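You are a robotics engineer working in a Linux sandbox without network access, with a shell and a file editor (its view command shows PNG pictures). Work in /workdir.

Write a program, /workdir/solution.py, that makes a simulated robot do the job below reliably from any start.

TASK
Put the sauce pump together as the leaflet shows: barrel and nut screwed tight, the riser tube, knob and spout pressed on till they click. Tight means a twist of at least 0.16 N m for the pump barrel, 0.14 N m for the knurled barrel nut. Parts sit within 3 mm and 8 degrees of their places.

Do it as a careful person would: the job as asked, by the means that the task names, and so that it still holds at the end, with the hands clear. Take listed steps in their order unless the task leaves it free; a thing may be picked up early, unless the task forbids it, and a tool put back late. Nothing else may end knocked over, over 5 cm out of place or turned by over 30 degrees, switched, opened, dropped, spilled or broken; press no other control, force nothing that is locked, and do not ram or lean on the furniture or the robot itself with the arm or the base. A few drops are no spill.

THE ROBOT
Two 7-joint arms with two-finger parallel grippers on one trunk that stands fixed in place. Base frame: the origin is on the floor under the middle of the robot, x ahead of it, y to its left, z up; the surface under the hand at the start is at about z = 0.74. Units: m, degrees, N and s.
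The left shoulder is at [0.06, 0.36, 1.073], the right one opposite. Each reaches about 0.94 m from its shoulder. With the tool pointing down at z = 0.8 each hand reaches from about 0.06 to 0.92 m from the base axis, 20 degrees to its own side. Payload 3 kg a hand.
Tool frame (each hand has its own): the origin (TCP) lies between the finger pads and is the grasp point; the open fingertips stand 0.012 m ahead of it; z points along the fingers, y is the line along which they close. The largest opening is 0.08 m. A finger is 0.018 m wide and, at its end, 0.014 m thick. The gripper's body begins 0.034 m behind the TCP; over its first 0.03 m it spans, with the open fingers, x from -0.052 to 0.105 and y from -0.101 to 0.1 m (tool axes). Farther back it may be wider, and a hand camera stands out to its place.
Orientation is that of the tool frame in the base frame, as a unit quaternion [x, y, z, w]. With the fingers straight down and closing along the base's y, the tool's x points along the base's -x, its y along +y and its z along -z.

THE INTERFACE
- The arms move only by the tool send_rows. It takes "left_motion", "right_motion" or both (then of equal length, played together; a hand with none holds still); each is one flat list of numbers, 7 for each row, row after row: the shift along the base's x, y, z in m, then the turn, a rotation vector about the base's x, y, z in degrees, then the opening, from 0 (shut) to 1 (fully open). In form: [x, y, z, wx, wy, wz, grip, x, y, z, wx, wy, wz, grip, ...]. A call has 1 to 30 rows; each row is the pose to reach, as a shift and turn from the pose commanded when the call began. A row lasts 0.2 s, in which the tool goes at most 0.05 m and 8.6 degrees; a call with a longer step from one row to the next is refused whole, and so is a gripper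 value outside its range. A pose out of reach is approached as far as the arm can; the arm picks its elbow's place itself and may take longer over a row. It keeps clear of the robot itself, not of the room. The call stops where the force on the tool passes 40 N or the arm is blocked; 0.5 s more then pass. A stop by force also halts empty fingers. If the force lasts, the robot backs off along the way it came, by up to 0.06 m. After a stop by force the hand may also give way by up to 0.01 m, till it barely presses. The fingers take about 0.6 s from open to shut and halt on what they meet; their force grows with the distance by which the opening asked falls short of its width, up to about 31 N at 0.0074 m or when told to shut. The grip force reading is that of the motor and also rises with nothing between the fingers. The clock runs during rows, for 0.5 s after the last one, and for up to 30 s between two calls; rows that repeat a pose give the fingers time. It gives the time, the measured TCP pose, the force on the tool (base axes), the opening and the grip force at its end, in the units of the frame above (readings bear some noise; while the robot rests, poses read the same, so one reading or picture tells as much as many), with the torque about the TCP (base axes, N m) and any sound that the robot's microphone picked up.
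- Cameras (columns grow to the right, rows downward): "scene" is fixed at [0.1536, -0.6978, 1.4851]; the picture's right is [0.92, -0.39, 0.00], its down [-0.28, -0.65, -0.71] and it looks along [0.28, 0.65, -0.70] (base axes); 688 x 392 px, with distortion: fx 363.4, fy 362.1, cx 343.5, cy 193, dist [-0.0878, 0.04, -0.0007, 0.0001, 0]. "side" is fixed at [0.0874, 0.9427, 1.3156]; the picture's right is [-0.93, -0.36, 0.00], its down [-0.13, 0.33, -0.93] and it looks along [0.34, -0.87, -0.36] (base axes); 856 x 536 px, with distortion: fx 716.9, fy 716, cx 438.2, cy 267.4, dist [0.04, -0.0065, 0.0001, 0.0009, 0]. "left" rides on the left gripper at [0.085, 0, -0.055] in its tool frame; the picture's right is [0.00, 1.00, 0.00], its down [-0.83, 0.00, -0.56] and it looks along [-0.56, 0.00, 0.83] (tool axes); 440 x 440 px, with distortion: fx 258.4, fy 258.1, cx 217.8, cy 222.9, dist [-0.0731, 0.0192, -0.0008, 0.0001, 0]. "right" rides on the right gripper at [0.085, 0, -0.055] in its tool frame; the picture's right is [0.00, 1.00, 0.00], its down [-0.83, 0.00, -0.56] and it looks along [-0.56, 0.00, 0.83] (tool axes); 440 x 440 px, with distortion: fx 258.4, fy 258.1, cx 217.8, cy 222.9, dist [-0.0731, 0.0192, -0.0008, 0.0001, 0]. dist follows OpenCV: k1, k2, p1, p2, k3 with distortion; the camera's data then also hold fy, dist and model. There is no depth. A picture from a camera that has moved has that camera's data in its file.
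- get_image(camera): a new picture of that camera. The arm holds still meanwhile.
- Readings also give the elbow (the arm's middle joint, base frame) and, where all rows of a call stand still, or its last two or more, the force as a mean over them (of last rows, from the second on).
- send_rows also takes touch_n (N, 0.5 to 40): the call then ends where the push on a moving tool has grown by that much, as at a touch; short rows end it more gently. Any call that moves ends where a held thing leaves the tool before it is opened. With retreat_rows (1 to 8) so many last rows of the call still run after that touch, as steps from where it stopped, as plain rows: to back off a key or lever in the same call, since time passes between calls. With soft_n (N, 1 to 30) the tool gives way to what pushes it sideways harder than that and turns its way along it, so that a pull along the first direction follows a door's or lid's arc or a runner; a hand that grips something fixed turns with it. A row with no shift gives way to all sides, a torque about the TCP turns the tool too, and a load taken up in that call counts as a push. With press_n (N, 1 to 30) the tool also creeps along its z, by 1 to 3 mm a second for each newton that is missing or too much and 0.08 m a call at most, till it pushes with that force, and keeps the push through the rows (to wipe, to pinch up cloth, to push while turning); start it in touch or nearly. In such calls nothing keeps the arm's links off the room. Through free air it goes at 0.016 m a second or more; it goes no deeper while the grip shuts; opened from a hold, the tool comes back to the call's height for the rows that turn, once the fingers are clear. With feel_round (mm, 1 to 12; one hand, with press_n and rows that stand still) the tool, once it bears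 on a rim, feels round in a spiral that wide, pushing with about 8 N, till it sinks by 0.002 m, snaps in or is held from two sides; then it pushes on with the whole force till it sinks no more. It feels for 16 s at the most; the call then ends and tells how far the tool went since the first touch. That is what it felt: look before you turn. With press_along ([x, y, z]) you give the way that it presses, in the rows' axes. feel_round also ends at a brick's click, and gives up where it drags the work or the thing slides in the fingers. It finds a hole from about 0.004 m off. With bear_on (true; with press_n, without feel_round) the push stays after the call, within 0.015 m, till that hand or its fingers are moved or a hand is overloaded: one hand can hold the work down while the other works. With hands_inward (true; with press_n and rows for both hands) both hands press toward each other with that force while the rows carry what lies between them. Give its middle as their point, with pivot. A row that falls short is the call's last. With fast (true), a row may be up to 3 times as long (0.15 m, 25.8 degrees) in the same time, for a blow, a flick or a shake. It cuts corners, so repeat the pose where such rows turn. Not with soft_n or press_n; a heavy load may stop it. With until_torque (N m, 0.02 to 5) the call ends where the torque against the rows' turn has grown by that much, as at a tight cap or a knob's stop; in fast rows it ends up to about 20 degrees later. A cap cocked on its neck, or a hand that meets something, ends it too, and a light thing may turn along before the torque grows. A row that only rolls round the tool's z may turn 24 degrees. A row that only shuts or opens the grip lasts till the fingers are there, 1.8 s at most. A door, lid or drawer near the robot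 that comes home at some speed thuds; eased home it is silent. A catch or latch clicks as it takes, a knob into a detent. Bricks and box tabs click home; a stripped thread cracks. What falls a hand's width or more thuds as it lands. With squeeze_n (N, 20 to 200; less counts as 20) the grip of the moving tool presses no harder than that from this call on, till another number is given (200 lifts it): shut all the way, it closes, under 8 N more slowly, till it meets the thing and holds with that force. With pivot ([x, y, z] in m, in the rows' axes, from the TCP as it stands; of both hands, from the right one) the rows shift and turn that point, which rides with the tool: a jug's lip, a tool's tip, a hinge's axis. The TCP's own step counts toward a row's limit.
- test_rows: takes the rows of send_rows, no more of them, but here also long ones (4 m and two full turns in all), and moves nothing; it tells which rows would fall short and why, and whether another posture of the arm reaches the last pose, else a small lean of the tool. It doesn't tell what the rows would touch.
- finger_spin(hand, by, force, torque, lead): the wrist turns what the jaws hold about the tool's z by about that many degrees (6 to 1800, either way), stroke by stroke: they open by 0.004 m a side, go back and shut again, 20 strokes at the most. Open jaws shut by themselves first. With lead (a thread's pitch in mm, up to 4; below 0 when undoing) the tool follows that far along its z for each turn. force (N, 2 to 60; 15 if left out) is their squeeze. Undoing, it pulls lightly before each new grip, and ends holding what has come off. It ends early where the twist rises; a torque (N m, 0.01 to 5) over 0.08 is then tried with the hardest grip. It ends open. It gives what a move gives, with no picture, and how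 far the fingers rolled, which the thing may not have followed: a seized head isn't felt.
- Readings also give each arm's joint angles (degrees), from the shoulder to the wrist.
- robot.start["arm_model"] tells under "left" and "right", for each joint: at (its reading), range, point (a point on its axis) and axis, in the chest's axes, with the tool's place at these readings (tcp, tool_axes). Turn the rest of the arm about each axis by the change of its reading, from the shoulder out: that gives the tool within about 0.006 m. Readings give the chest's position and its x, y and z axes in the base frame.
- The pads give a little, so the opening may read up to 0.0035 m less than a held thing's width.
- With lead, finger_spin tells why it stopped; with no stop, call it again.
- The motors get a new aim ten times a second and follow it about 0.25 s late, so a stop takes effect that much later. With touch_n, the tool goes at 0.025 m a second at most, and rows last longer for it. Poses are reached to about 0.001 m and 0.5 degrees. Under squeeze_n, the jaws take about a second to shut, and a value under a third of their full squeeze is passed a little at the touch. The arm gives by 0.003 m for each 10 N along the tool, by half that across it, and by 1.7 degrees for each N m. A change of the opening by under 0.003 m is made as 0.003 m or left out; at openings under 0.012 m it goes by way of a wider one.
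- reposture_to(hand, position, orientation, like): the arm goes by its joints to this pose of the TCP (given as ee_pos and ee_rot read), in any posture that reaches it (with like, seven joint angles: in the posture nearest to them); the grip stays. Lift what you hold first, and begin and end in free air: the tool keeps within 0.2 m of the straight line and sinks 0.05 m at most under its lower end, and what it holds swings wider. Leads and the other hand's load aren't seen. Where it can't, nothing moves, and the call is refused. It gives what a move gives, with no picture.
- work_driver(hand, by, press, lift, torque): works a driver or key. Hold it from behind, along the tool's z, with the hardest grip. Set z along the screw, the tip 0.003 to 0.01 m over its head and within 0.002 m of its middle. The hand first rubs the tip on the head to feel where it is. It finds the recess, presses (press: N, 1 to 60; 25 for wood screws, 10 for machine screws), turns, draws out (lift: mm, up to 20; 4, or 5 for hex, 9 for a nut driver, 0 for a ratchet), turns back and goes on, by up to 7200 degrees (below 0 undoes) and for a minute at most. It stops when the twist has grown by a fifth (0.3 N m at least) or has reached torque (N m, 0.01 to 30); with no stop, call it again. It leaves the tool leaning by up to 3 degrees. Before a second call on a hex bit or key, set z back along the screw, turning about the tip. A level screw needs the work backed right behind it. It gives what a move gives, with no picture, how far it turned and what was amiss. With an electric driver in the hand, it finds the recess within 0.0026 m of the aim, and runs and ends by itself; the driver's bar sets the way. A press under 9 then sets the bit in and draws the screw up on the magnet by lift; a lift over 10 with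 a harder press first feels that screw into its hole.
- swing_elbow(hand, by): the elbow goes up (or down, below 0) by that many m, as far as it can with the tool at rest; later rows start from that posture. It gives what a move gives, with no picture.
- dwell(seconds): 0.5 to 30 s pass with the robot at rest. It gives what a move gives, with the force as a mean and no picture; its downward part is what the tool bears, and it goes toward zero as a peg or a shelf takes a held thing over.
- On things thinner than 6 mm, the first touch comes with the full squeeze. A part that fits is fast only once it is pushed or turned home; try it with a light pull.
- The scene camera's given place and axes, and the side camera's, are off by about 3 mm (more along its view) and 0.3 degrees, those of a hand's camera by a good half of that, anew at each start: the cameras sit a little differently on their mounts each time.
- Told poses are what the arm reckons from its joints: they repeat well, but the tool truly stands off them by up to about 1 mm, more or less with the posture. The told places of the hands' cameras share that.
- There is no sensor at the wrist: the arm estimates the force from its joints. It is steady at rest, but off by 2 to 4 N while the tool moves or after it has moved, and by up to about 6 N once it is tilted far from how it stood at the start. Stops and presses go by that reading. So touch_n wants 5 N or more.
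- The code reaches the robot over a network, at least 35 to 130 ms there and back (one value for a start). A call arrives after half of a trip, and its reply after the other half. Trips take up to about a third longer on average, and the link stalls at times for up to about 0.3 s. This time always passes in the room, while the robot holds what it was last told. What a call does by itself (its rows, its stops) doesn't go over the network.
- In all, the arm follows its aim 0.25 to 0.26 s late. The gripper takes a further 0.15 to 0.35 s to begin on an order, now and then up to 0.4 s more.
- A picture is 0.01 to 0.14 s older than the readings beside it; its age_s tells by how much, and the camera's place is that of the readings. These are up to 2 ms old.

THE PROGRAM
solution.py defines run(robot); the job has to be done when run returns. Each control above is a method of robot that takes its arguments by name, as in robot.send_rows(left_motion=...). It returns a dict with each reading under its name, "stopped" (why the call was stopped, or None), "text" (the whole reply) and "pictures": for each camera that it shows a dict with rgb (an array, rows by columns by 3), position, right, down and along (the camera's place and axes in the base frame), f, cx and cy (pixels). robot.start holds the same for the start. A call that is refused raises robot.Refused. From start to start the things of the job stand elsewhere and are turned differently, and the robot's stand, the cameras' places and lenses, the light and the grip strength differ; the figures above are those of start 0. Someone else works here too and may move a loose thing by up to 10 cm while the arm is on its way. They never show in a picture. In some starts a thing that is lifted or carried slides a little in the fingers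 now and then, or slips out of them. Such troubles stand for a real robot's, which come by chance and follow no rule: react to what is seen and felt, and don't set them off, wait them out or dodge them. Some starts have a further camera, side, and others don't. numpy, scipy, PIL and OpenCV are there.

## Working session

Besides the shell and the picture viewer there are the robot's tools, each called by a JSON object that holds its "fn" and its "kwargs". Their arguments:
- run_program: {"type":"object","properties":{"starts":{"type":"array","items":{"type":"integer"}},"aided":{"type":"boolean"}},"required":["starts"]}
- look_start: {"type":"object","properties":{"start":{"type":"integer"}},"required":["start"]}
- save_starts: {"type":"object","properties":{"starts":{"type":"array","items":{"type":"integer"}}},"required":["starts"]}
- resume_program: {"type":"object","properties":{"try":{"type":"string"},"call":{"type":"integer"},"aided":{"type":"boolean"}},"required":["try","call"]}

Start 0 reads:
clock: 0.0
left_ee_pos: [0.4791, 0.1901, 1.0352]
left_ee_rot: [-0.001, 1.0, 0.001, -0.001]
left_contact_force: [0.0, 0.0, 0.0]
left_wrist_torque: [0.0, 0.0, 0.0]
left_gripper_width: 0.08
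left_gripper_force: 0.1
left_joint angles: [14.9, -13.9, 7.0, 139.5, 2.0, 54.4, 20.6]
left_elbow: [0.061, 0.3489, 1.3992]
right_ee_pos: [0.5927, -0.3277, 1.0782]
right_ee_rot: [0.0, 1.0, 0.0, 0.0]
right_contact_force: [0.0, 0.0, 0.0]
right_wrist_torque: [0.0, 0.0, 0.0]
right_gripper_width: 0.08
right_gripper_force: 0.0
right_joint angles: [1.9, -2.7, 1.6, 120.7, 0.1, 62.0, 3.4]
right_elbow: [0.127, -0.356, 1.393]
chest position: [-0.0001, 0.0001, 1.073]
chest axes: [[1.0, 0.0, 0.0], [0.0, 1.0, 0.0], [0.0, 0.0, 1.0]]
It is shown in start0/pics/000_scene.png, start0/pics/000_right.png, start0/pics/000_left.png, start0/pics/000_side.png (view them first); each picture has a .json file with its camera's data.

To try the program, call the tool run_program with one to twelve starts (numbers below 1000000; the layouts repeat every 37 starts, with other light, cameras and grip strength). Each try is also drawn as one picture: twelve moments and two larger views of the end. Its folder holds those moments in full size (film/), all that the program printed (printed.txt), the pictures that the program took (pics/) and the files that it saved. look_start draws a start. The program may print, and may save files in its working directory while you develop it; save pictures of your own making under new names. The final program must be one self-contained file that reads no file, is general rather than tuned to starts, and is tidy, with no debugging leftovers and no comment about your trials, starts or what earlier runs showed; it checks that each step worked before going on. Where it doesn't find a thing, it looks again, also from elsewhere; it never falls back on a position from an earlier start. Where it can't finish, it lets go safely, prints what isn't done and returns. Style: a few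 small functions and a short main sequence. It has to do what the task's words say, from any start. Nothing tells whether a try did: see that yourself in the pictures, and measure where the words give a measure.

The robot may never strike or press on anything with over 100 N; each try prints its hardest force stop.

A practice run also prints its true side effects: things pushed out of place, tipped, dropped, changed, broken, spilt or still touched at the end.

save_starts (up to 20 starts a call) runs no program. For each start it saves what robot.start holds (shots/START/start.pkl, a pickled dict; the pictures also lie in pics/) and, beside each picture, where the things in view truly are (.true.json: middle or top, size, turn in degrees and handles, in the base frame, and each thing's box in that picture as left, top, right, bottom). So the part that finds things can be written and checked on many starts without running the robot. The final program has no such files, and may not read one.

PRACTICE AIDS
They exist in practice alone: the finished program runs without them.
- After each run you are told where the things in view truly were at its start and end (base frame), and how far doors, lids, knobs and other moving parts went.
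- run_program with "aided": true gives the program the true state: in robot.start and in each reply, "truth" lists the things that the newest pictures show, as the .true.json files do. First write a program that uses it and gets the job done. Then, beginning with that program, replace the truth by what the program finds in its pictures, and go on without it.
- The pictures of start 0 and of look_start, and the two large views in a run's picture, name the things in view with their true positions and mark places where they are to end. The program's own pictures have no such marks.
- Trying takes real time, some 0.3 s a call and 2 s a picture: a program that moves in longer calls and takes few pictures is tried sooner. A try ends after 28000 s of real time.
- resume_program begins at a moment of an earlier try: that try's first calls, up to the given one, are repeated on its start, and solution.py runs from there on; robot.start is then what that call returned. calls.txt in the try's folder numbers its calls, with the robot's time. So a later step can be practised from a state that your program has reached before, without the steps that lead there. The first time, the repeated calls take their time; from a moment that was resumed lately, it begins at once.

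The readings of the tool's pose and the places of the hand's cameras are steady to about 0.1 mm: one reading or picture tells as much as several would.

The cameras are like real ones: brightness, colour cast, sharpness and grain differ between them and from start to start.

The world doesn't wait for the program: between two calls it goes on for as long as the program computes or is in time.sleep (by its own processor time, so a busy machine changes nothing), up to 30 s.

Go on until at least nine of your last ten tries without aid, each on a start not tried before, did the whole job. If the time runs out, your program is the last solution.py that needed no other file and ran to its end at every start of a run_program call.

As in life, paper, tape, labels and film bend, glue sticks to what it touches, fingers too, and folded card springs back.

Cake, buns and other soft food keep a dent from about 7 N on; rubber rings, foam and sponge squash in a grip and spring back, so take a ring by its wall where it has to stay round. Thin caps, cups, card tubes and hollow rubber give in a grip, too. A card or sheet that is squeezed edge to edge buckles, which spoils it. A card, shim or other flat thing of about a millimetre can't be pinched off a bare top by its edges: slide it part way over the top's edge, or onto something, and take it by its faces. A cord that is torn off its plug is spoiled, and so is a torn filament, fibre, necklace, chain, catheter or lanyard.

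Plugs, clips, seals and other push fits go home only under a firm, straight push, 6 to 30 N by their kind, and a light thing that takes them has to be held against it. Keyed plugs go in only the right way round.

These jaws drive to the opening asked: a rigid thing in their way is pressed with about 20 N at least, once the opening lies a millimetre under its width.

```bash
cd /workdir; ls -laR . | head -50; cat start0/pics/*.json; nproc; python3 -c "import cv2, scipy, numpy; print(cv2.__version__, scipy.__version__, numpy.__version__)"; pip list 2>/dev/null
```

```text
.:
total 16
drwxr-xr-x  4 agent agent 4096 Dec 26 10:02 .
drwxr-xr-x 22 root  root  4096 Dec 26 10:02 ..
drwxr-xr-x  2 agent agent 4096 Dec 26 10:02 pics
drwxr-xr-x  3 agent agent 4096 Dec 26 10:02 start0

./pics:
total 8
drwxr-xr-x 2 agent agent 4096 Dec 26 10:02 .
drwxr-xr-x 4 agent agent 4096 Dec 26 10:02 ..

./start0:
total 12
drwxr-xr-x 3 agent agent 4096 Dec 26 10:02 .
drwxr-xr-x 4 agent agent 4096 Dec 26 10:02 ..
drwxr-xr-x 2 agent agent 4096 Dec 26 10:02 pics

./start0/pics:
total 1588
drwxr-xr-x 2 agent agent   4096 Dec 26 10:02 .
drwxr-xr-x 3 agent agent   4096 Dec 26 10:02 ..
-rw-r--r-- 1 agent agent    275 Jan  1  1970 000_left.json
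-rw-r--r-- 1 agent agent 252501 Jan  1  1970 000_left.png
-rw-r--r-- 1 agent agent    276 Jan  1  1970 000_right.json
-rw-r--r-- 1 agent agent 268228 Jan  1  1970 000_right.png
-rw-r--r-- 1 agent agent    275 Jan  1  1970 000_scene.json
-rw-r--r-- 1 agent agent 443773 Jan  1  1970 000_scene.png
-rw-r--r-- 1 agent agent    274 Jan  1  1970 000_side.json
-rw-r--r-- 1 agent agent 627422 Jan  1  1970 000_side.png
{"position": [0.3938, 0.1902, 1.0897], "right": [-0.0014, 1.0, 0.0024], "down": [0.8272, -0.0002, 0.5621], "along": [0.5621, 0.0027, -0.8271], "f": 258.4, "cx": 217.8, "cy": 222.9, "fy": 258.1, "dist": [-0.0731, 0.0192, -0.0008, 0.0001, 0], "model": "radial", "age_s": 0.014}{"position": [0.5085, -0.3263, 1.1338], "right": [-0.0003, 1.0, 0.0014], "down": [0.8261, -0.0005, 0.5635], "along": [0.5635, 0.0014, -0.8261], "f": 258.4, "cx": 217.8, "cy": 222.9, "fy": 258.1, "dist": [-0.0731, 0.0192, -0.0008, 0.0001, 0], "model": "radial", "age_s": 0.034}{"position": [0.1536, -0.6978, 1.4851], "right": [0.9197, -0.3927, 0.0], "down": [-0.2757, -0.6457, -0.712], "along": [0.2796, 0.6548, -0.7021], "f": 363.4, "cx": 343.5, "cy": 193.0, "fy": 362.1, "dist": [-0.0878, 0.04, -0.0007, 0.0001, 0], "model": "radial", "age_s": 0.041}{"position": [0.0874, 0.9427, 1.3156], "right": [-0.9323, -0.3618, 0.0], "down": [-0.1299, 0.3347, -0.9333], "along": [0.3377, -0.8701, -0.359], "f": 716.9, "cx": 438.2, "cy": 267.4, "fy": 716.0, "dist": [0.04, -0.0065, 0.0001, 0.0009, 0], "model": "radial", "age_s": 0.046}2
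4.12.0 1.16.1 2.3.5
```

View /workdir/start0/pics/000_scene.png

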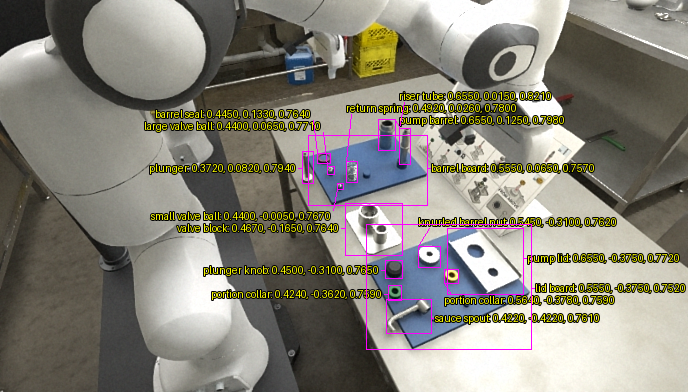

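View /workdir/start0/pics/000_right.png

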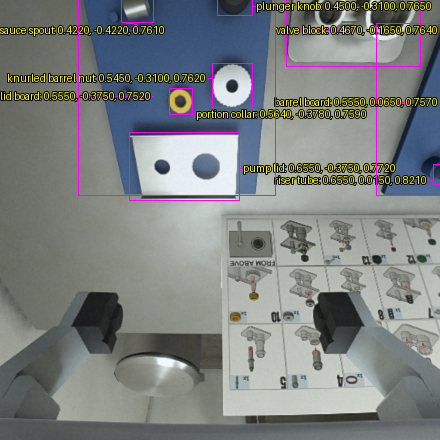

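View /workdir/start0/pics/000_left.png

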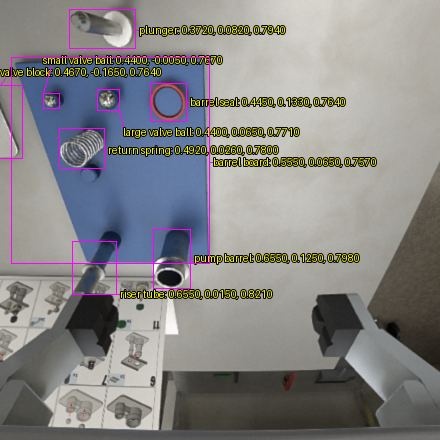

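View /workdir/start0/pics/000_side.png

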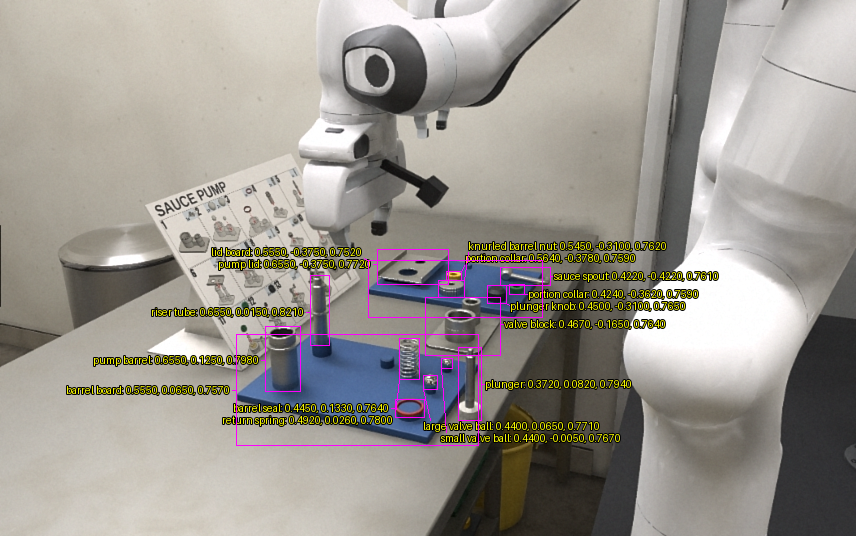

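{"fn": "save_starts", "kwargs": {"starts": [0,1,2,3,4,5,6,7,8,9,10,11,12,13,14,15,16,17,18,19]}}

```text
shots/0: start.pkl, pics/000_scene.true.json, pics/000_right.true.json, pics/000_left.true.json, pics/000_side.true.json
shots/1: start.pkl, pics/000_scene.true.json, pics/000_right.true.json, pics/000_left.true.json, pics/000_side.true.json
shots/2: start.pkl, pics/000_scene.true.json, pics/000_right.true.json, pics/000_left.true.json, pics/000_side.true.json
shots/3: start.pkl, pics/000_scene.true.json, pics/000_right.true.json, pics/000_left.true.json, pics/000_side.true.json
shots/4: start.pkl, pics/000_scene.true.json, pics/000_right.true.json, pics/000_left.true.json, pics/000_side.true.json
shots/5: start.pkl, pics/000_scene.true.json, pics/000_right.true.json, pics/000_left.true.json, pics/000_side.true.json
shots/6: start.pkl, pics/000_scene.true.json, pics/000_right.true.json, pics/000_left.true.json, pics/000_side.true.json
shots/7: start.pkl, pics/000_scene.true.json, pics/000_right.true.json, pics/000_left.true.json, pics/000_side.true.json
shots/8: start.pkl, pics/000_scene.true.json, pics/000_right.true.json, pics/000_left.true.json, pics/000_side.true.json
shots/9: start.pkl, pics/000_scene.true.json, pics/000_right.true.json, pics/000_left.true.json, pics/000_side.true.json
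shots/10: start.pkl, pics/000_scene.true.json, pics/000_right.true.json, pics/000_left.true.json, pics/000_side.true.json
shots/11: start.pkl, pics/000_scene.true.json, pics/000_right.true.json, pics/000_left.true.json, pics/000_side.true.json
shots/12: start.pkl, pics/000_scene.true.json, pics/000_right.true.json, pics/000_left.true.json, pics/000_side.true.json
shots/13: start.pkl, pics/000_scene.true.json, pics/000_right.true.json, pics/000_left.true.json, pics/000_side.true.json
shots/14: start.pkl, pics/000_scene.true.json, pics/000_right.true.json, pics/000_left.true.json, pics/000_side.true.json
shots/15: start.pkl, pics/000_scene.true.json, pics/000_right.true.json, pics/000_left.true.json, pics/000_side.true.json
shots/16: start.pkl, pics/000_scene.true.json, pics/000_right.true.json, pics/000_left.true.json, pics/000_side.true.json
shots/17: start.pkl, pics/000_scene.true.json, pics/000_right.true.json, pics/000_left.true.json, pics/000_side.true.json
shots/18: start.pkl, pics/000_scene.true.json, pics/000_right.true.json, pics/000_left.true.json, pics/000_side.true.json
shots/19: start.pkl, pics/000_scene.true.json, pics/000_right.true.json, pics/000_left.true.json, pics/000_side.true.json
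```

{"fn": "look_start", "kwargs": {"start": 1}}

```text
clock: 0.0
left_ee_pos: [0.5889, 0.2675, 1.0334]
left_ee_rot: [0.0, 1.0, 0.0, 0.0]
left_contact_force: [0.0, 0.0, 0.0]
left_wrist_torque: [0.0, 0.0, 0.0]
left_gripper_width: 0.0801
left_gripper_force: 0.0
left_joint angles: [6.8, 0.5, 3.1, 123.8, 0.0, 55.7, 9.9]
left_elbow: [0.1441, 0.3449, 1.3881]
right_ee_pos: [0.471, -0.2333, 1.0675]
right_ee_rot: [0.0, 1.0, 0.0, 0.0]
right_contact_force: [0.0, 0.0, 0.0]
right_wrist_torque: [0.0, 0.0, 0.0]
right_gripper_width: 0.0801
right_gripper_force: 0.1
right_joint angles: [9.5, -20.2, 7.2, 140.5, 2.9, 59.6, 14.8]
right_elbow: [0.027, -0.3551, 1.398]
chest position: [0.0, 0.0001, 1.0731]
chest axes: [[1.0, 0.0, 0.0], [0.0, 1.0, 0.0], [0.0, 0.0, 1.0]]
pictures: runs/002_start1/pics/000_scene.png, runs/002_start1/pics/000_right.png, runs/002_start1/pics/000_left.png, runs/002_start1/pics/000_side.png
```

```bash
cd /workdir; ls shots/0/pics; cat shots/0/pics/000_scene.true.json; echo; python3 -c "
import pickle
d=pickle.load(open('shots/0/start.pkl','rb'))
for k,v in d.items():
    if k=='pictures':
        for c,p in v.items(): print(c,{a:(b if a!='rgb' else b.shape) for a,b in p.items()})
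    else: print(k,v)
"
```

```text
000_left.json
000_left.png
000_left.true.json
000_right.json
000_right.png
000_right.true.json
000_scene.json
000_scene.png
000_scene.true.json
000_side.json
000_side.png
000_side.true.json
{"time_s": 0.0, "things": [{"name": "valve block", "centre": [0.467, -0.165, 0.764], "size": [0.15, 0.1, 0.048], "yaw": -89.0, "tilt": 0, "foot_top_z": [0.74, 0.788], "box": [345, 203, 402, 255]}, {"name": "large valve ball", "centre": [0.44, 0.065, 0.771], "size": [0.022, 0.022, 0.022], "yaw": -90.0, "tilt": 0, "foot_top_z": [0.76, 0.782], "box": [327, 166, 334, 174]}, {"name": "small valve ball", "centre": [0.44, -0.005, 0.767], "size": [0.016, 0.016, 0.016], "yaw": -90.0, "tilt": 0, "foot_top_z": [0.759, 0.775], "box": [337, 183, 343, 189]}, {"name": "barrel seal", "centre": [0.445, 0.133, 0.764], "size": [0.04, 0.04, 0.006], "yaw": -90.0, "tilt": 0, "foot_top_z": [0.761, 0.767], "box": [317, 153, 330, 163]}, {"name": "pump lid", "centre": [0.655, -0.375, 0.772], "size": [0.15, 0.102, 0.014], "yaw": -90.0, "tilt": 0, "foot_top_z": [0.765, 0.779], "box": [447, 228, 523, 294]}, {"name": "return spring", "centre": [0.492, 0.026, 0.78], "size": [0.032, 0.032, 0.055], "yaw": 85.0, "tilt": 0, "foot_top_z": [0.753, 0.808], "box": [346, 161, 357, 182]}, {"name": "plunger", "centre": [0.372, 0.082, 0.794], "size": [0.033, 0.033, 0.108], "yaw": -152.0, "tilt": 0, "foot_top_z": [0.74, 0.848], "box": [302, 151, 313, 183]}, {"name": "portion collar", "centre": [0.564, -0.378, 0.759], "size": [0.03, 0.03, 0.012], "yaw": 162.0, "tilt": 0, "foot_top_z": [0.753, 0.765], "box": [444, 269, 458, 283]}, {"name": "portion collar", "centre": [0.424, -0.362, 0.759], "size": [0.03, 0.03, 0.012], "yaw": 162.0, "tilt": 0, "foot_top_z": [0.753, 0.765], "box": [388, 285, 401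, 300]}, {"name": "pump barrel", "centre": [0.655, 0.125, 0.798], "size": [0.052, 0.052, 0.089], "yaw": -90.0, "tilt": 0, "foot_top_z": [0.753, 0.842], "box": [378, 119, 395, 150]}, {"name": "riser tube", "centre": [0.655, 0.015, 0.821], "size": [0.032, 0.032, 0.137], "yaw": -90.0, "tilt": 0, "foot_top_z": [0.753, 0.89], "box": [399, 128, 410, 164]}, {"name": "knurled barrel nut", "centre": [0.545, -0.31, 0.762], "size": [0.05, 0.05, 0.018], "yaw": -90.0, "tilt": 0, "foot_top_z": [0.753, 0.771], "box": [418, 246, 440, 267]}, {"name": "plunger knob", "centre": [0.45, -0.31, 0.765], "size": [0.038, 0.038, 0.024], "yaw": -90.0, "tilt": 0, "foot_top_z": [0.753, 0.777], "box": [385, 260, 402, 278]}, {"name": "sauce spout", "centre": [0.422, -0.422, 0.761], "size": [0.024, 0.104, 0.037], "yaw": -169.0, "tilt": 90, "foot_top_z": [0.744, 0.778], "box": [386, 299, 431, 333]}, {"name": "barrel board", "centre": [0.555, 0.065, 0.757], "size": [0.22, 0.31, 0.035], "yaw": -90.0, "tilt": 0, "foot_top_z": [0.74, 0.775], "box": [308, 135, 427, 205]}, {"name": "lid board", "centre": [0.555, -0.375, 0.752], "size": [0.22, 0.31, 0.025], "yaw": -90.0, "tilt": 0, "foot_top_z": [0.74, 0.765], "box": [366, 224, 531, 349]}]}
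stopped None
text clock: 0.0
left_ee_pos: [0.4791, 0.1901, 1.0352]
left_ee_rot: [-0.001, 1.0, 0.001, -0.001]
left_contact_force: [0.0, 0.0, 0.0]
left_wrist_torque: [0.0, 0.0, 0.0]
left_gripper_width: 0.08
left_gripper_force: 0.1
left_joint angles: [14.9, -13.9, 7.0, 139.5, 2.0, 54.4, 20.6]
left_elbow: [0.061, 0.3489, 1.3992]
right_ee_pos: [0.5927, -0.3277, 1.0782]
right_ee_rot: [0.0, 1.0, 0.0, 0.0]
right_contact_force: [0.0, 0.0, 0.0]
right_wrist_torque: [0.0, 0.0, 0.0]
right_gripper_width: 0.08
right_gripper_force: 0.0
right_joint angles: [1.9, -2.7, 1.6, 120.7, 0.1, 62.0, 3.4]
right_elbow: [0.127, -0.356, 1.393]
chest position: [-0.0001, 0.0001, 1.073]
chest axes: [[1.0, 0.0, 0.0], [0.0, 1.0, 0.0], [0.0, 0.0, 1.0]]
clock 0.0
left_ee_pos [0.4791, 0.1901, 1.0352]
left_ee_rot [-0.001, 1.0, 0.001, -0.001]
left_contact_force [0.0, 0.0, 0.0]
left_wrist_torque [0.0, 0.0, 0.0]
left_gripper_width 0.08
left_gripper_force 0.1
left_joint angles [14.9, -13.9, 7.0, 139.5, 2.0, 54.4, 20.6]
left_elbow [0.061, 0.3489, 1.3992]
right_ee_pos [0.5927, -0.3277, 1.0782]
right_ee_rot [0.0, 1.0, 0.0, 0.0]
right_contact_force [0.0, 0.0, 0.0]
right_wrist_torque [0.0, 0.0, 0.0]
right_gripper_width 0.08
right_gripper_force 0.0
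right_joint angles [1.9, -2.7, 1.6, 120.7, 0.1, 62.0, 3.4]
right_elbow [0.127, -0.356, 1.393]
chest position [-0.0001, 0.0001, 1.073]
chest axes [[1.0, 0.0, 0.0], [0.0, 1.0, 0.0], [0.0, 0.0, 1.0]]
scene {'position': array([ 0.1536, -0.6978,  1.4851]), 'right': array([ 0.9197, -0.3927,  0.    ]), 'down': array([-0.2757, -0.6457, -0.712 ]), 'along': array([ 0.2796,  0.6548, -0.7021]), 'f': 363.4, 'cx': 343.5, 'cy': 193.0, 'fy': 362.1, 'dist': array([-0.0878,  0.04  , -0.0007,  0.0001,  0.    ]), 'model': 'radial', 'age_s': 0.041, 'rgb': (392, 688, 3)}
right {'position': array([ 0.5085, -0.3263,  1.1338]), 'right': array([-3.0e-04,  1.0e+00,  1.4e-03]), 'down': array([ 8.261e-01, -5.000e-04,  5.635e-01]), 'along': array([ 0.5635,  0.0014, -0.8261]), 'f': 258.4, 'cx': 217.8, 'cy': 222.9, 'fy': 258.1, 'dist': array([-0.0731,  0.0192, -0.0008,  0.0001,  0.    ]), 'model': 'radial', 'age_s': 0.034, 'rgb': (440, 440, 3)}
left {'position': array([0.3938, 0.1902, 1.0897]), 'right': array([-0.0014,  1.    ,  0.0024]), 'down': array([ 8.272e-01, -2.000e-04,  5.621e-01]), 'along': array([ 0.5621,  0.0027, -0.8271]), 'f': 258.4, 'cx': 217.8, 'cy': 222.9, 'fy': 258.1, 'dist': array([-0.0731,  0.0192, -0.0008,  0.0001,  0.    ]), 'model': 'radial', 'age_s': 0.014, 'rgb': (440, 440, 3)}
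side {'position': array([0.0874, 0.9427, 1.3156]), 'right': array([-0.9323, -0.3618,  0.    ]), 'down': array([-0.1299,  0.3347, -0.9333]), 'along': array([ 0.3377, -0.8701, -0.359 ]), 'f': 716.9, 'cx': 438.2, 'cy': 267.4, 'fy': 716.0, 'dist': array([ 0.04  , -0.0065,  0.0001,  0.0009,  0.    ]), 'model': 'radial', 'age_s': 0.046, 'rgb': (536, 856, 3)}
arm_model {'left': {'at': [14.86, -13.9, 7.02, 139.5, 2.02, 54.42, 20.59], 'range': [[-164.0, 164.0], [-99.0, 99.0], [-164.0, 164.0], [6.0, 174.0], [-164.0, 164.0], [-33.0, 179.0], [-209.0, 119.0]], 'point': [[0.06, 0.36, 0.0], [0.06, 0.36, 0.0], [-0.0134, 0.3795, 0.3068], [0.0609, 0.3493, 0.3264], [0.3971, 0.2207, 0.1694], [0.3971, 0.2207, 0.1694], [0.4794, 0.19, 0.0622]], 'axis': [[0.0, 0.0, -1.0], [0.2564, 0.9666, 0.0], [0.2321, -0.0616, -0.9707], [0.3691, 0.9289, 0.0293], [-0.761, 0.284, 0.5834], [0.3501, 0.9367, 0.0007], [0.0015, -0.0013, 1.0]], 'slides': [False, False, False, False, False, False, False], 'tcp': [0.4792, 0.1901, -0.0378], 'tool_axes': [[-1.0, -0.0017, 0.0015], [-0.0017, 1.0, 0.0013], [-0.0015, 0.0013, -1.0]]}, 'right': {'at': [1.86, -2.69, 1.6, 120.68, 0.09, 62.0, 3.38], 'range': [[-164.0, 164.0], [-99.0, 99.0], [-164.0, 164.0], [6.0, 174.0], [-164.0, 164.0], [-33.0, 179.0], [-209.0, 119.0]], 'point': [[0.06, -0.36, 0.0], [0.06, -0.36, 0.0], [0.0452, -0.3605, 0.3157], [0.1275, -0.3555, 0.3195], [0.5046, -0.3328, 0.2121], [0.5046, -0.3328, 0.2121], [0.5924, -0.3276, 0.1051]], 'axis': [[0.0, 0.0, 1.0], [-0.0325, 0.9995, 0.0], [-0.0468, -0.0015, 0.9989], [-0.0603, 0.9982, -0.0013], [0.8814, 0.0527, -0.4694], [-0.0596, 0.9982, 0.0], [0.0002, 0.0, -1.0]], 'slides': [False, False, False, False, False, False, False], 'tcp': [0.5925, -0.3276, 0.0051], 'tool_axes': [[-1.0, -0.0006, -0.0002], [-0.0006, 1.0, 0.0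], [0.0002, 0.0, -1.0]]}}
```

View /workdir/runs/002_start1/pics/000_scene.png

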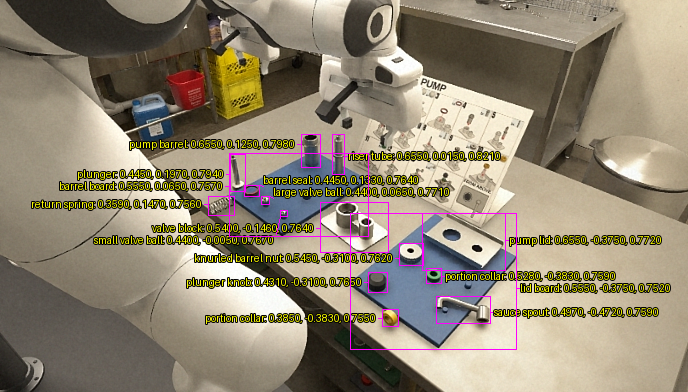

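View /workdir/runs/002_start1/pics/000_side.png

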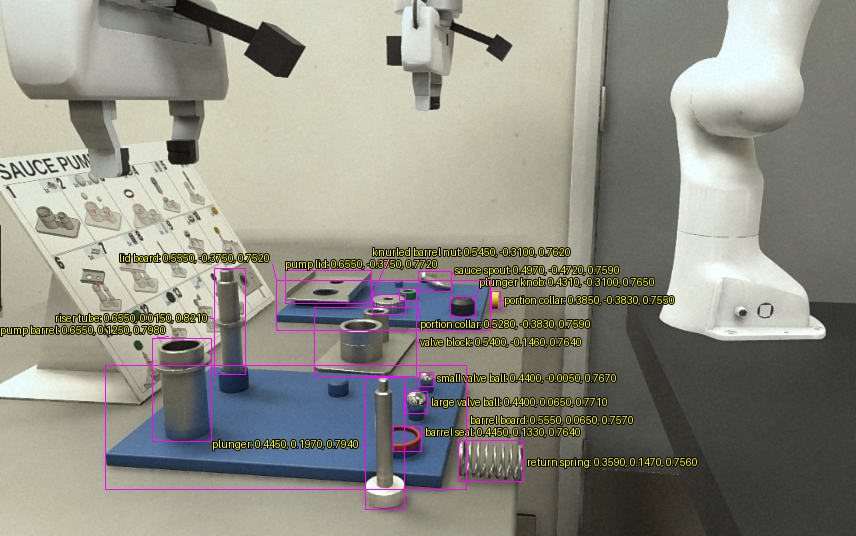

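{"fn": "save_starts", "kwargs": {"starts": [20,21,22,23,24,25,26,27,28,29,30,31,32,33,34,35,36,37,38,39]}}

```text
shots/20: start.pkl, pics/000_scene.true.json, pics/000_right.true.json, pics/000_left.true.json, pics/000_side.true.json
shots/21: start.pkl, pics/000_scene.true.json, pics/000_right.true.json, pics/000_left.true.json, pics/000_side.true.json
shots/22: start.pkl, pics/000_scene.true.json, pics/000_right.true.json, pics/000_left.true.json, pics/000_side.true.json
shots/23: start.pkl, pics/000_scene.true.json, pics/000_right.true.json, pics/000_left.true.json, pics/000_side.true.json
shots/24: start.pkl, pics/000_scene.true.json, pics/000_right.true.json, pics/000_left.true.json, pics/000_side.true.json
shots/25: start.pkl, pics/000_scene.true.json, pics/000_right.true.json, pics/000_left.true.json, pics/000_side.true.json
shots/26: start.pkl, pics/000_scene.true.json, pics/000_right.true.json, pics/000_left.true.json, pics/000_side.true.json
shots/27: start.pkl, pics/000_scene.true.json, pics/000_right.true.json, pics/000_left.true.json, pics/000_side.true.json
shots/28: start.pkl, pics/000_scene.true.json, pics/000_right.true.json, pics/000_left.true.json, pics/000_side.true.json
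shots/29: start.pkl, pics/000_scene.true.json, pics/000_right.true.json, pics/000_left.true.json, pics/000_side.true.json
shots/30: start.pkl, pics/000_scene.true.json, pics/000_right.true.json, pics/000_left.true.json, pics/000_side.true.json
shots/31: start.pkl, pics/000_scene.true.json, pics/000_right.true.json, pics/000_left.true.json, pics/000_side.true.json
shots/32: start.pkl, pics/000_scene.true.json, pics/000_right.true.json, pics/000_left.true.json, pics/000_side.true.json
shots/33: start.pkl, pics/000_scene.true.json, pics/000_right.true.json, pics/000_left.true.json, pics/000_side.true.json
shots/34: start.pkl, pics/000_scene.true.json, pics/000_right.true.json, pics/000_left.true.json, pics/000_side.true.json
shots/35: start.pkl, pics/000_scene.true.json, pics/000_right.true.json, pics/000_left.true.json, pics/000_side.true.json
shots/36: start.pkl, pics/000_scene.true.json, pics/000_right.true.json, pics/000_left.true.json, pics/000_side.true.json
shots/37: start.pkl, pics/000_scene.true.json, pics/000_right.true.json, pics/000_left.true.json, pics/000_side.true.json
shots/38: start.pkl, pics/000_scene.true.json, pics/000_right.true.json, pics/000_left.true.json, pics/000_side.true.json
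shots/39: start.pkl, pics/000_scene.true.json, pics/000_right.true.json, pics/000_left.true.json, pics/000_side.true.json
```

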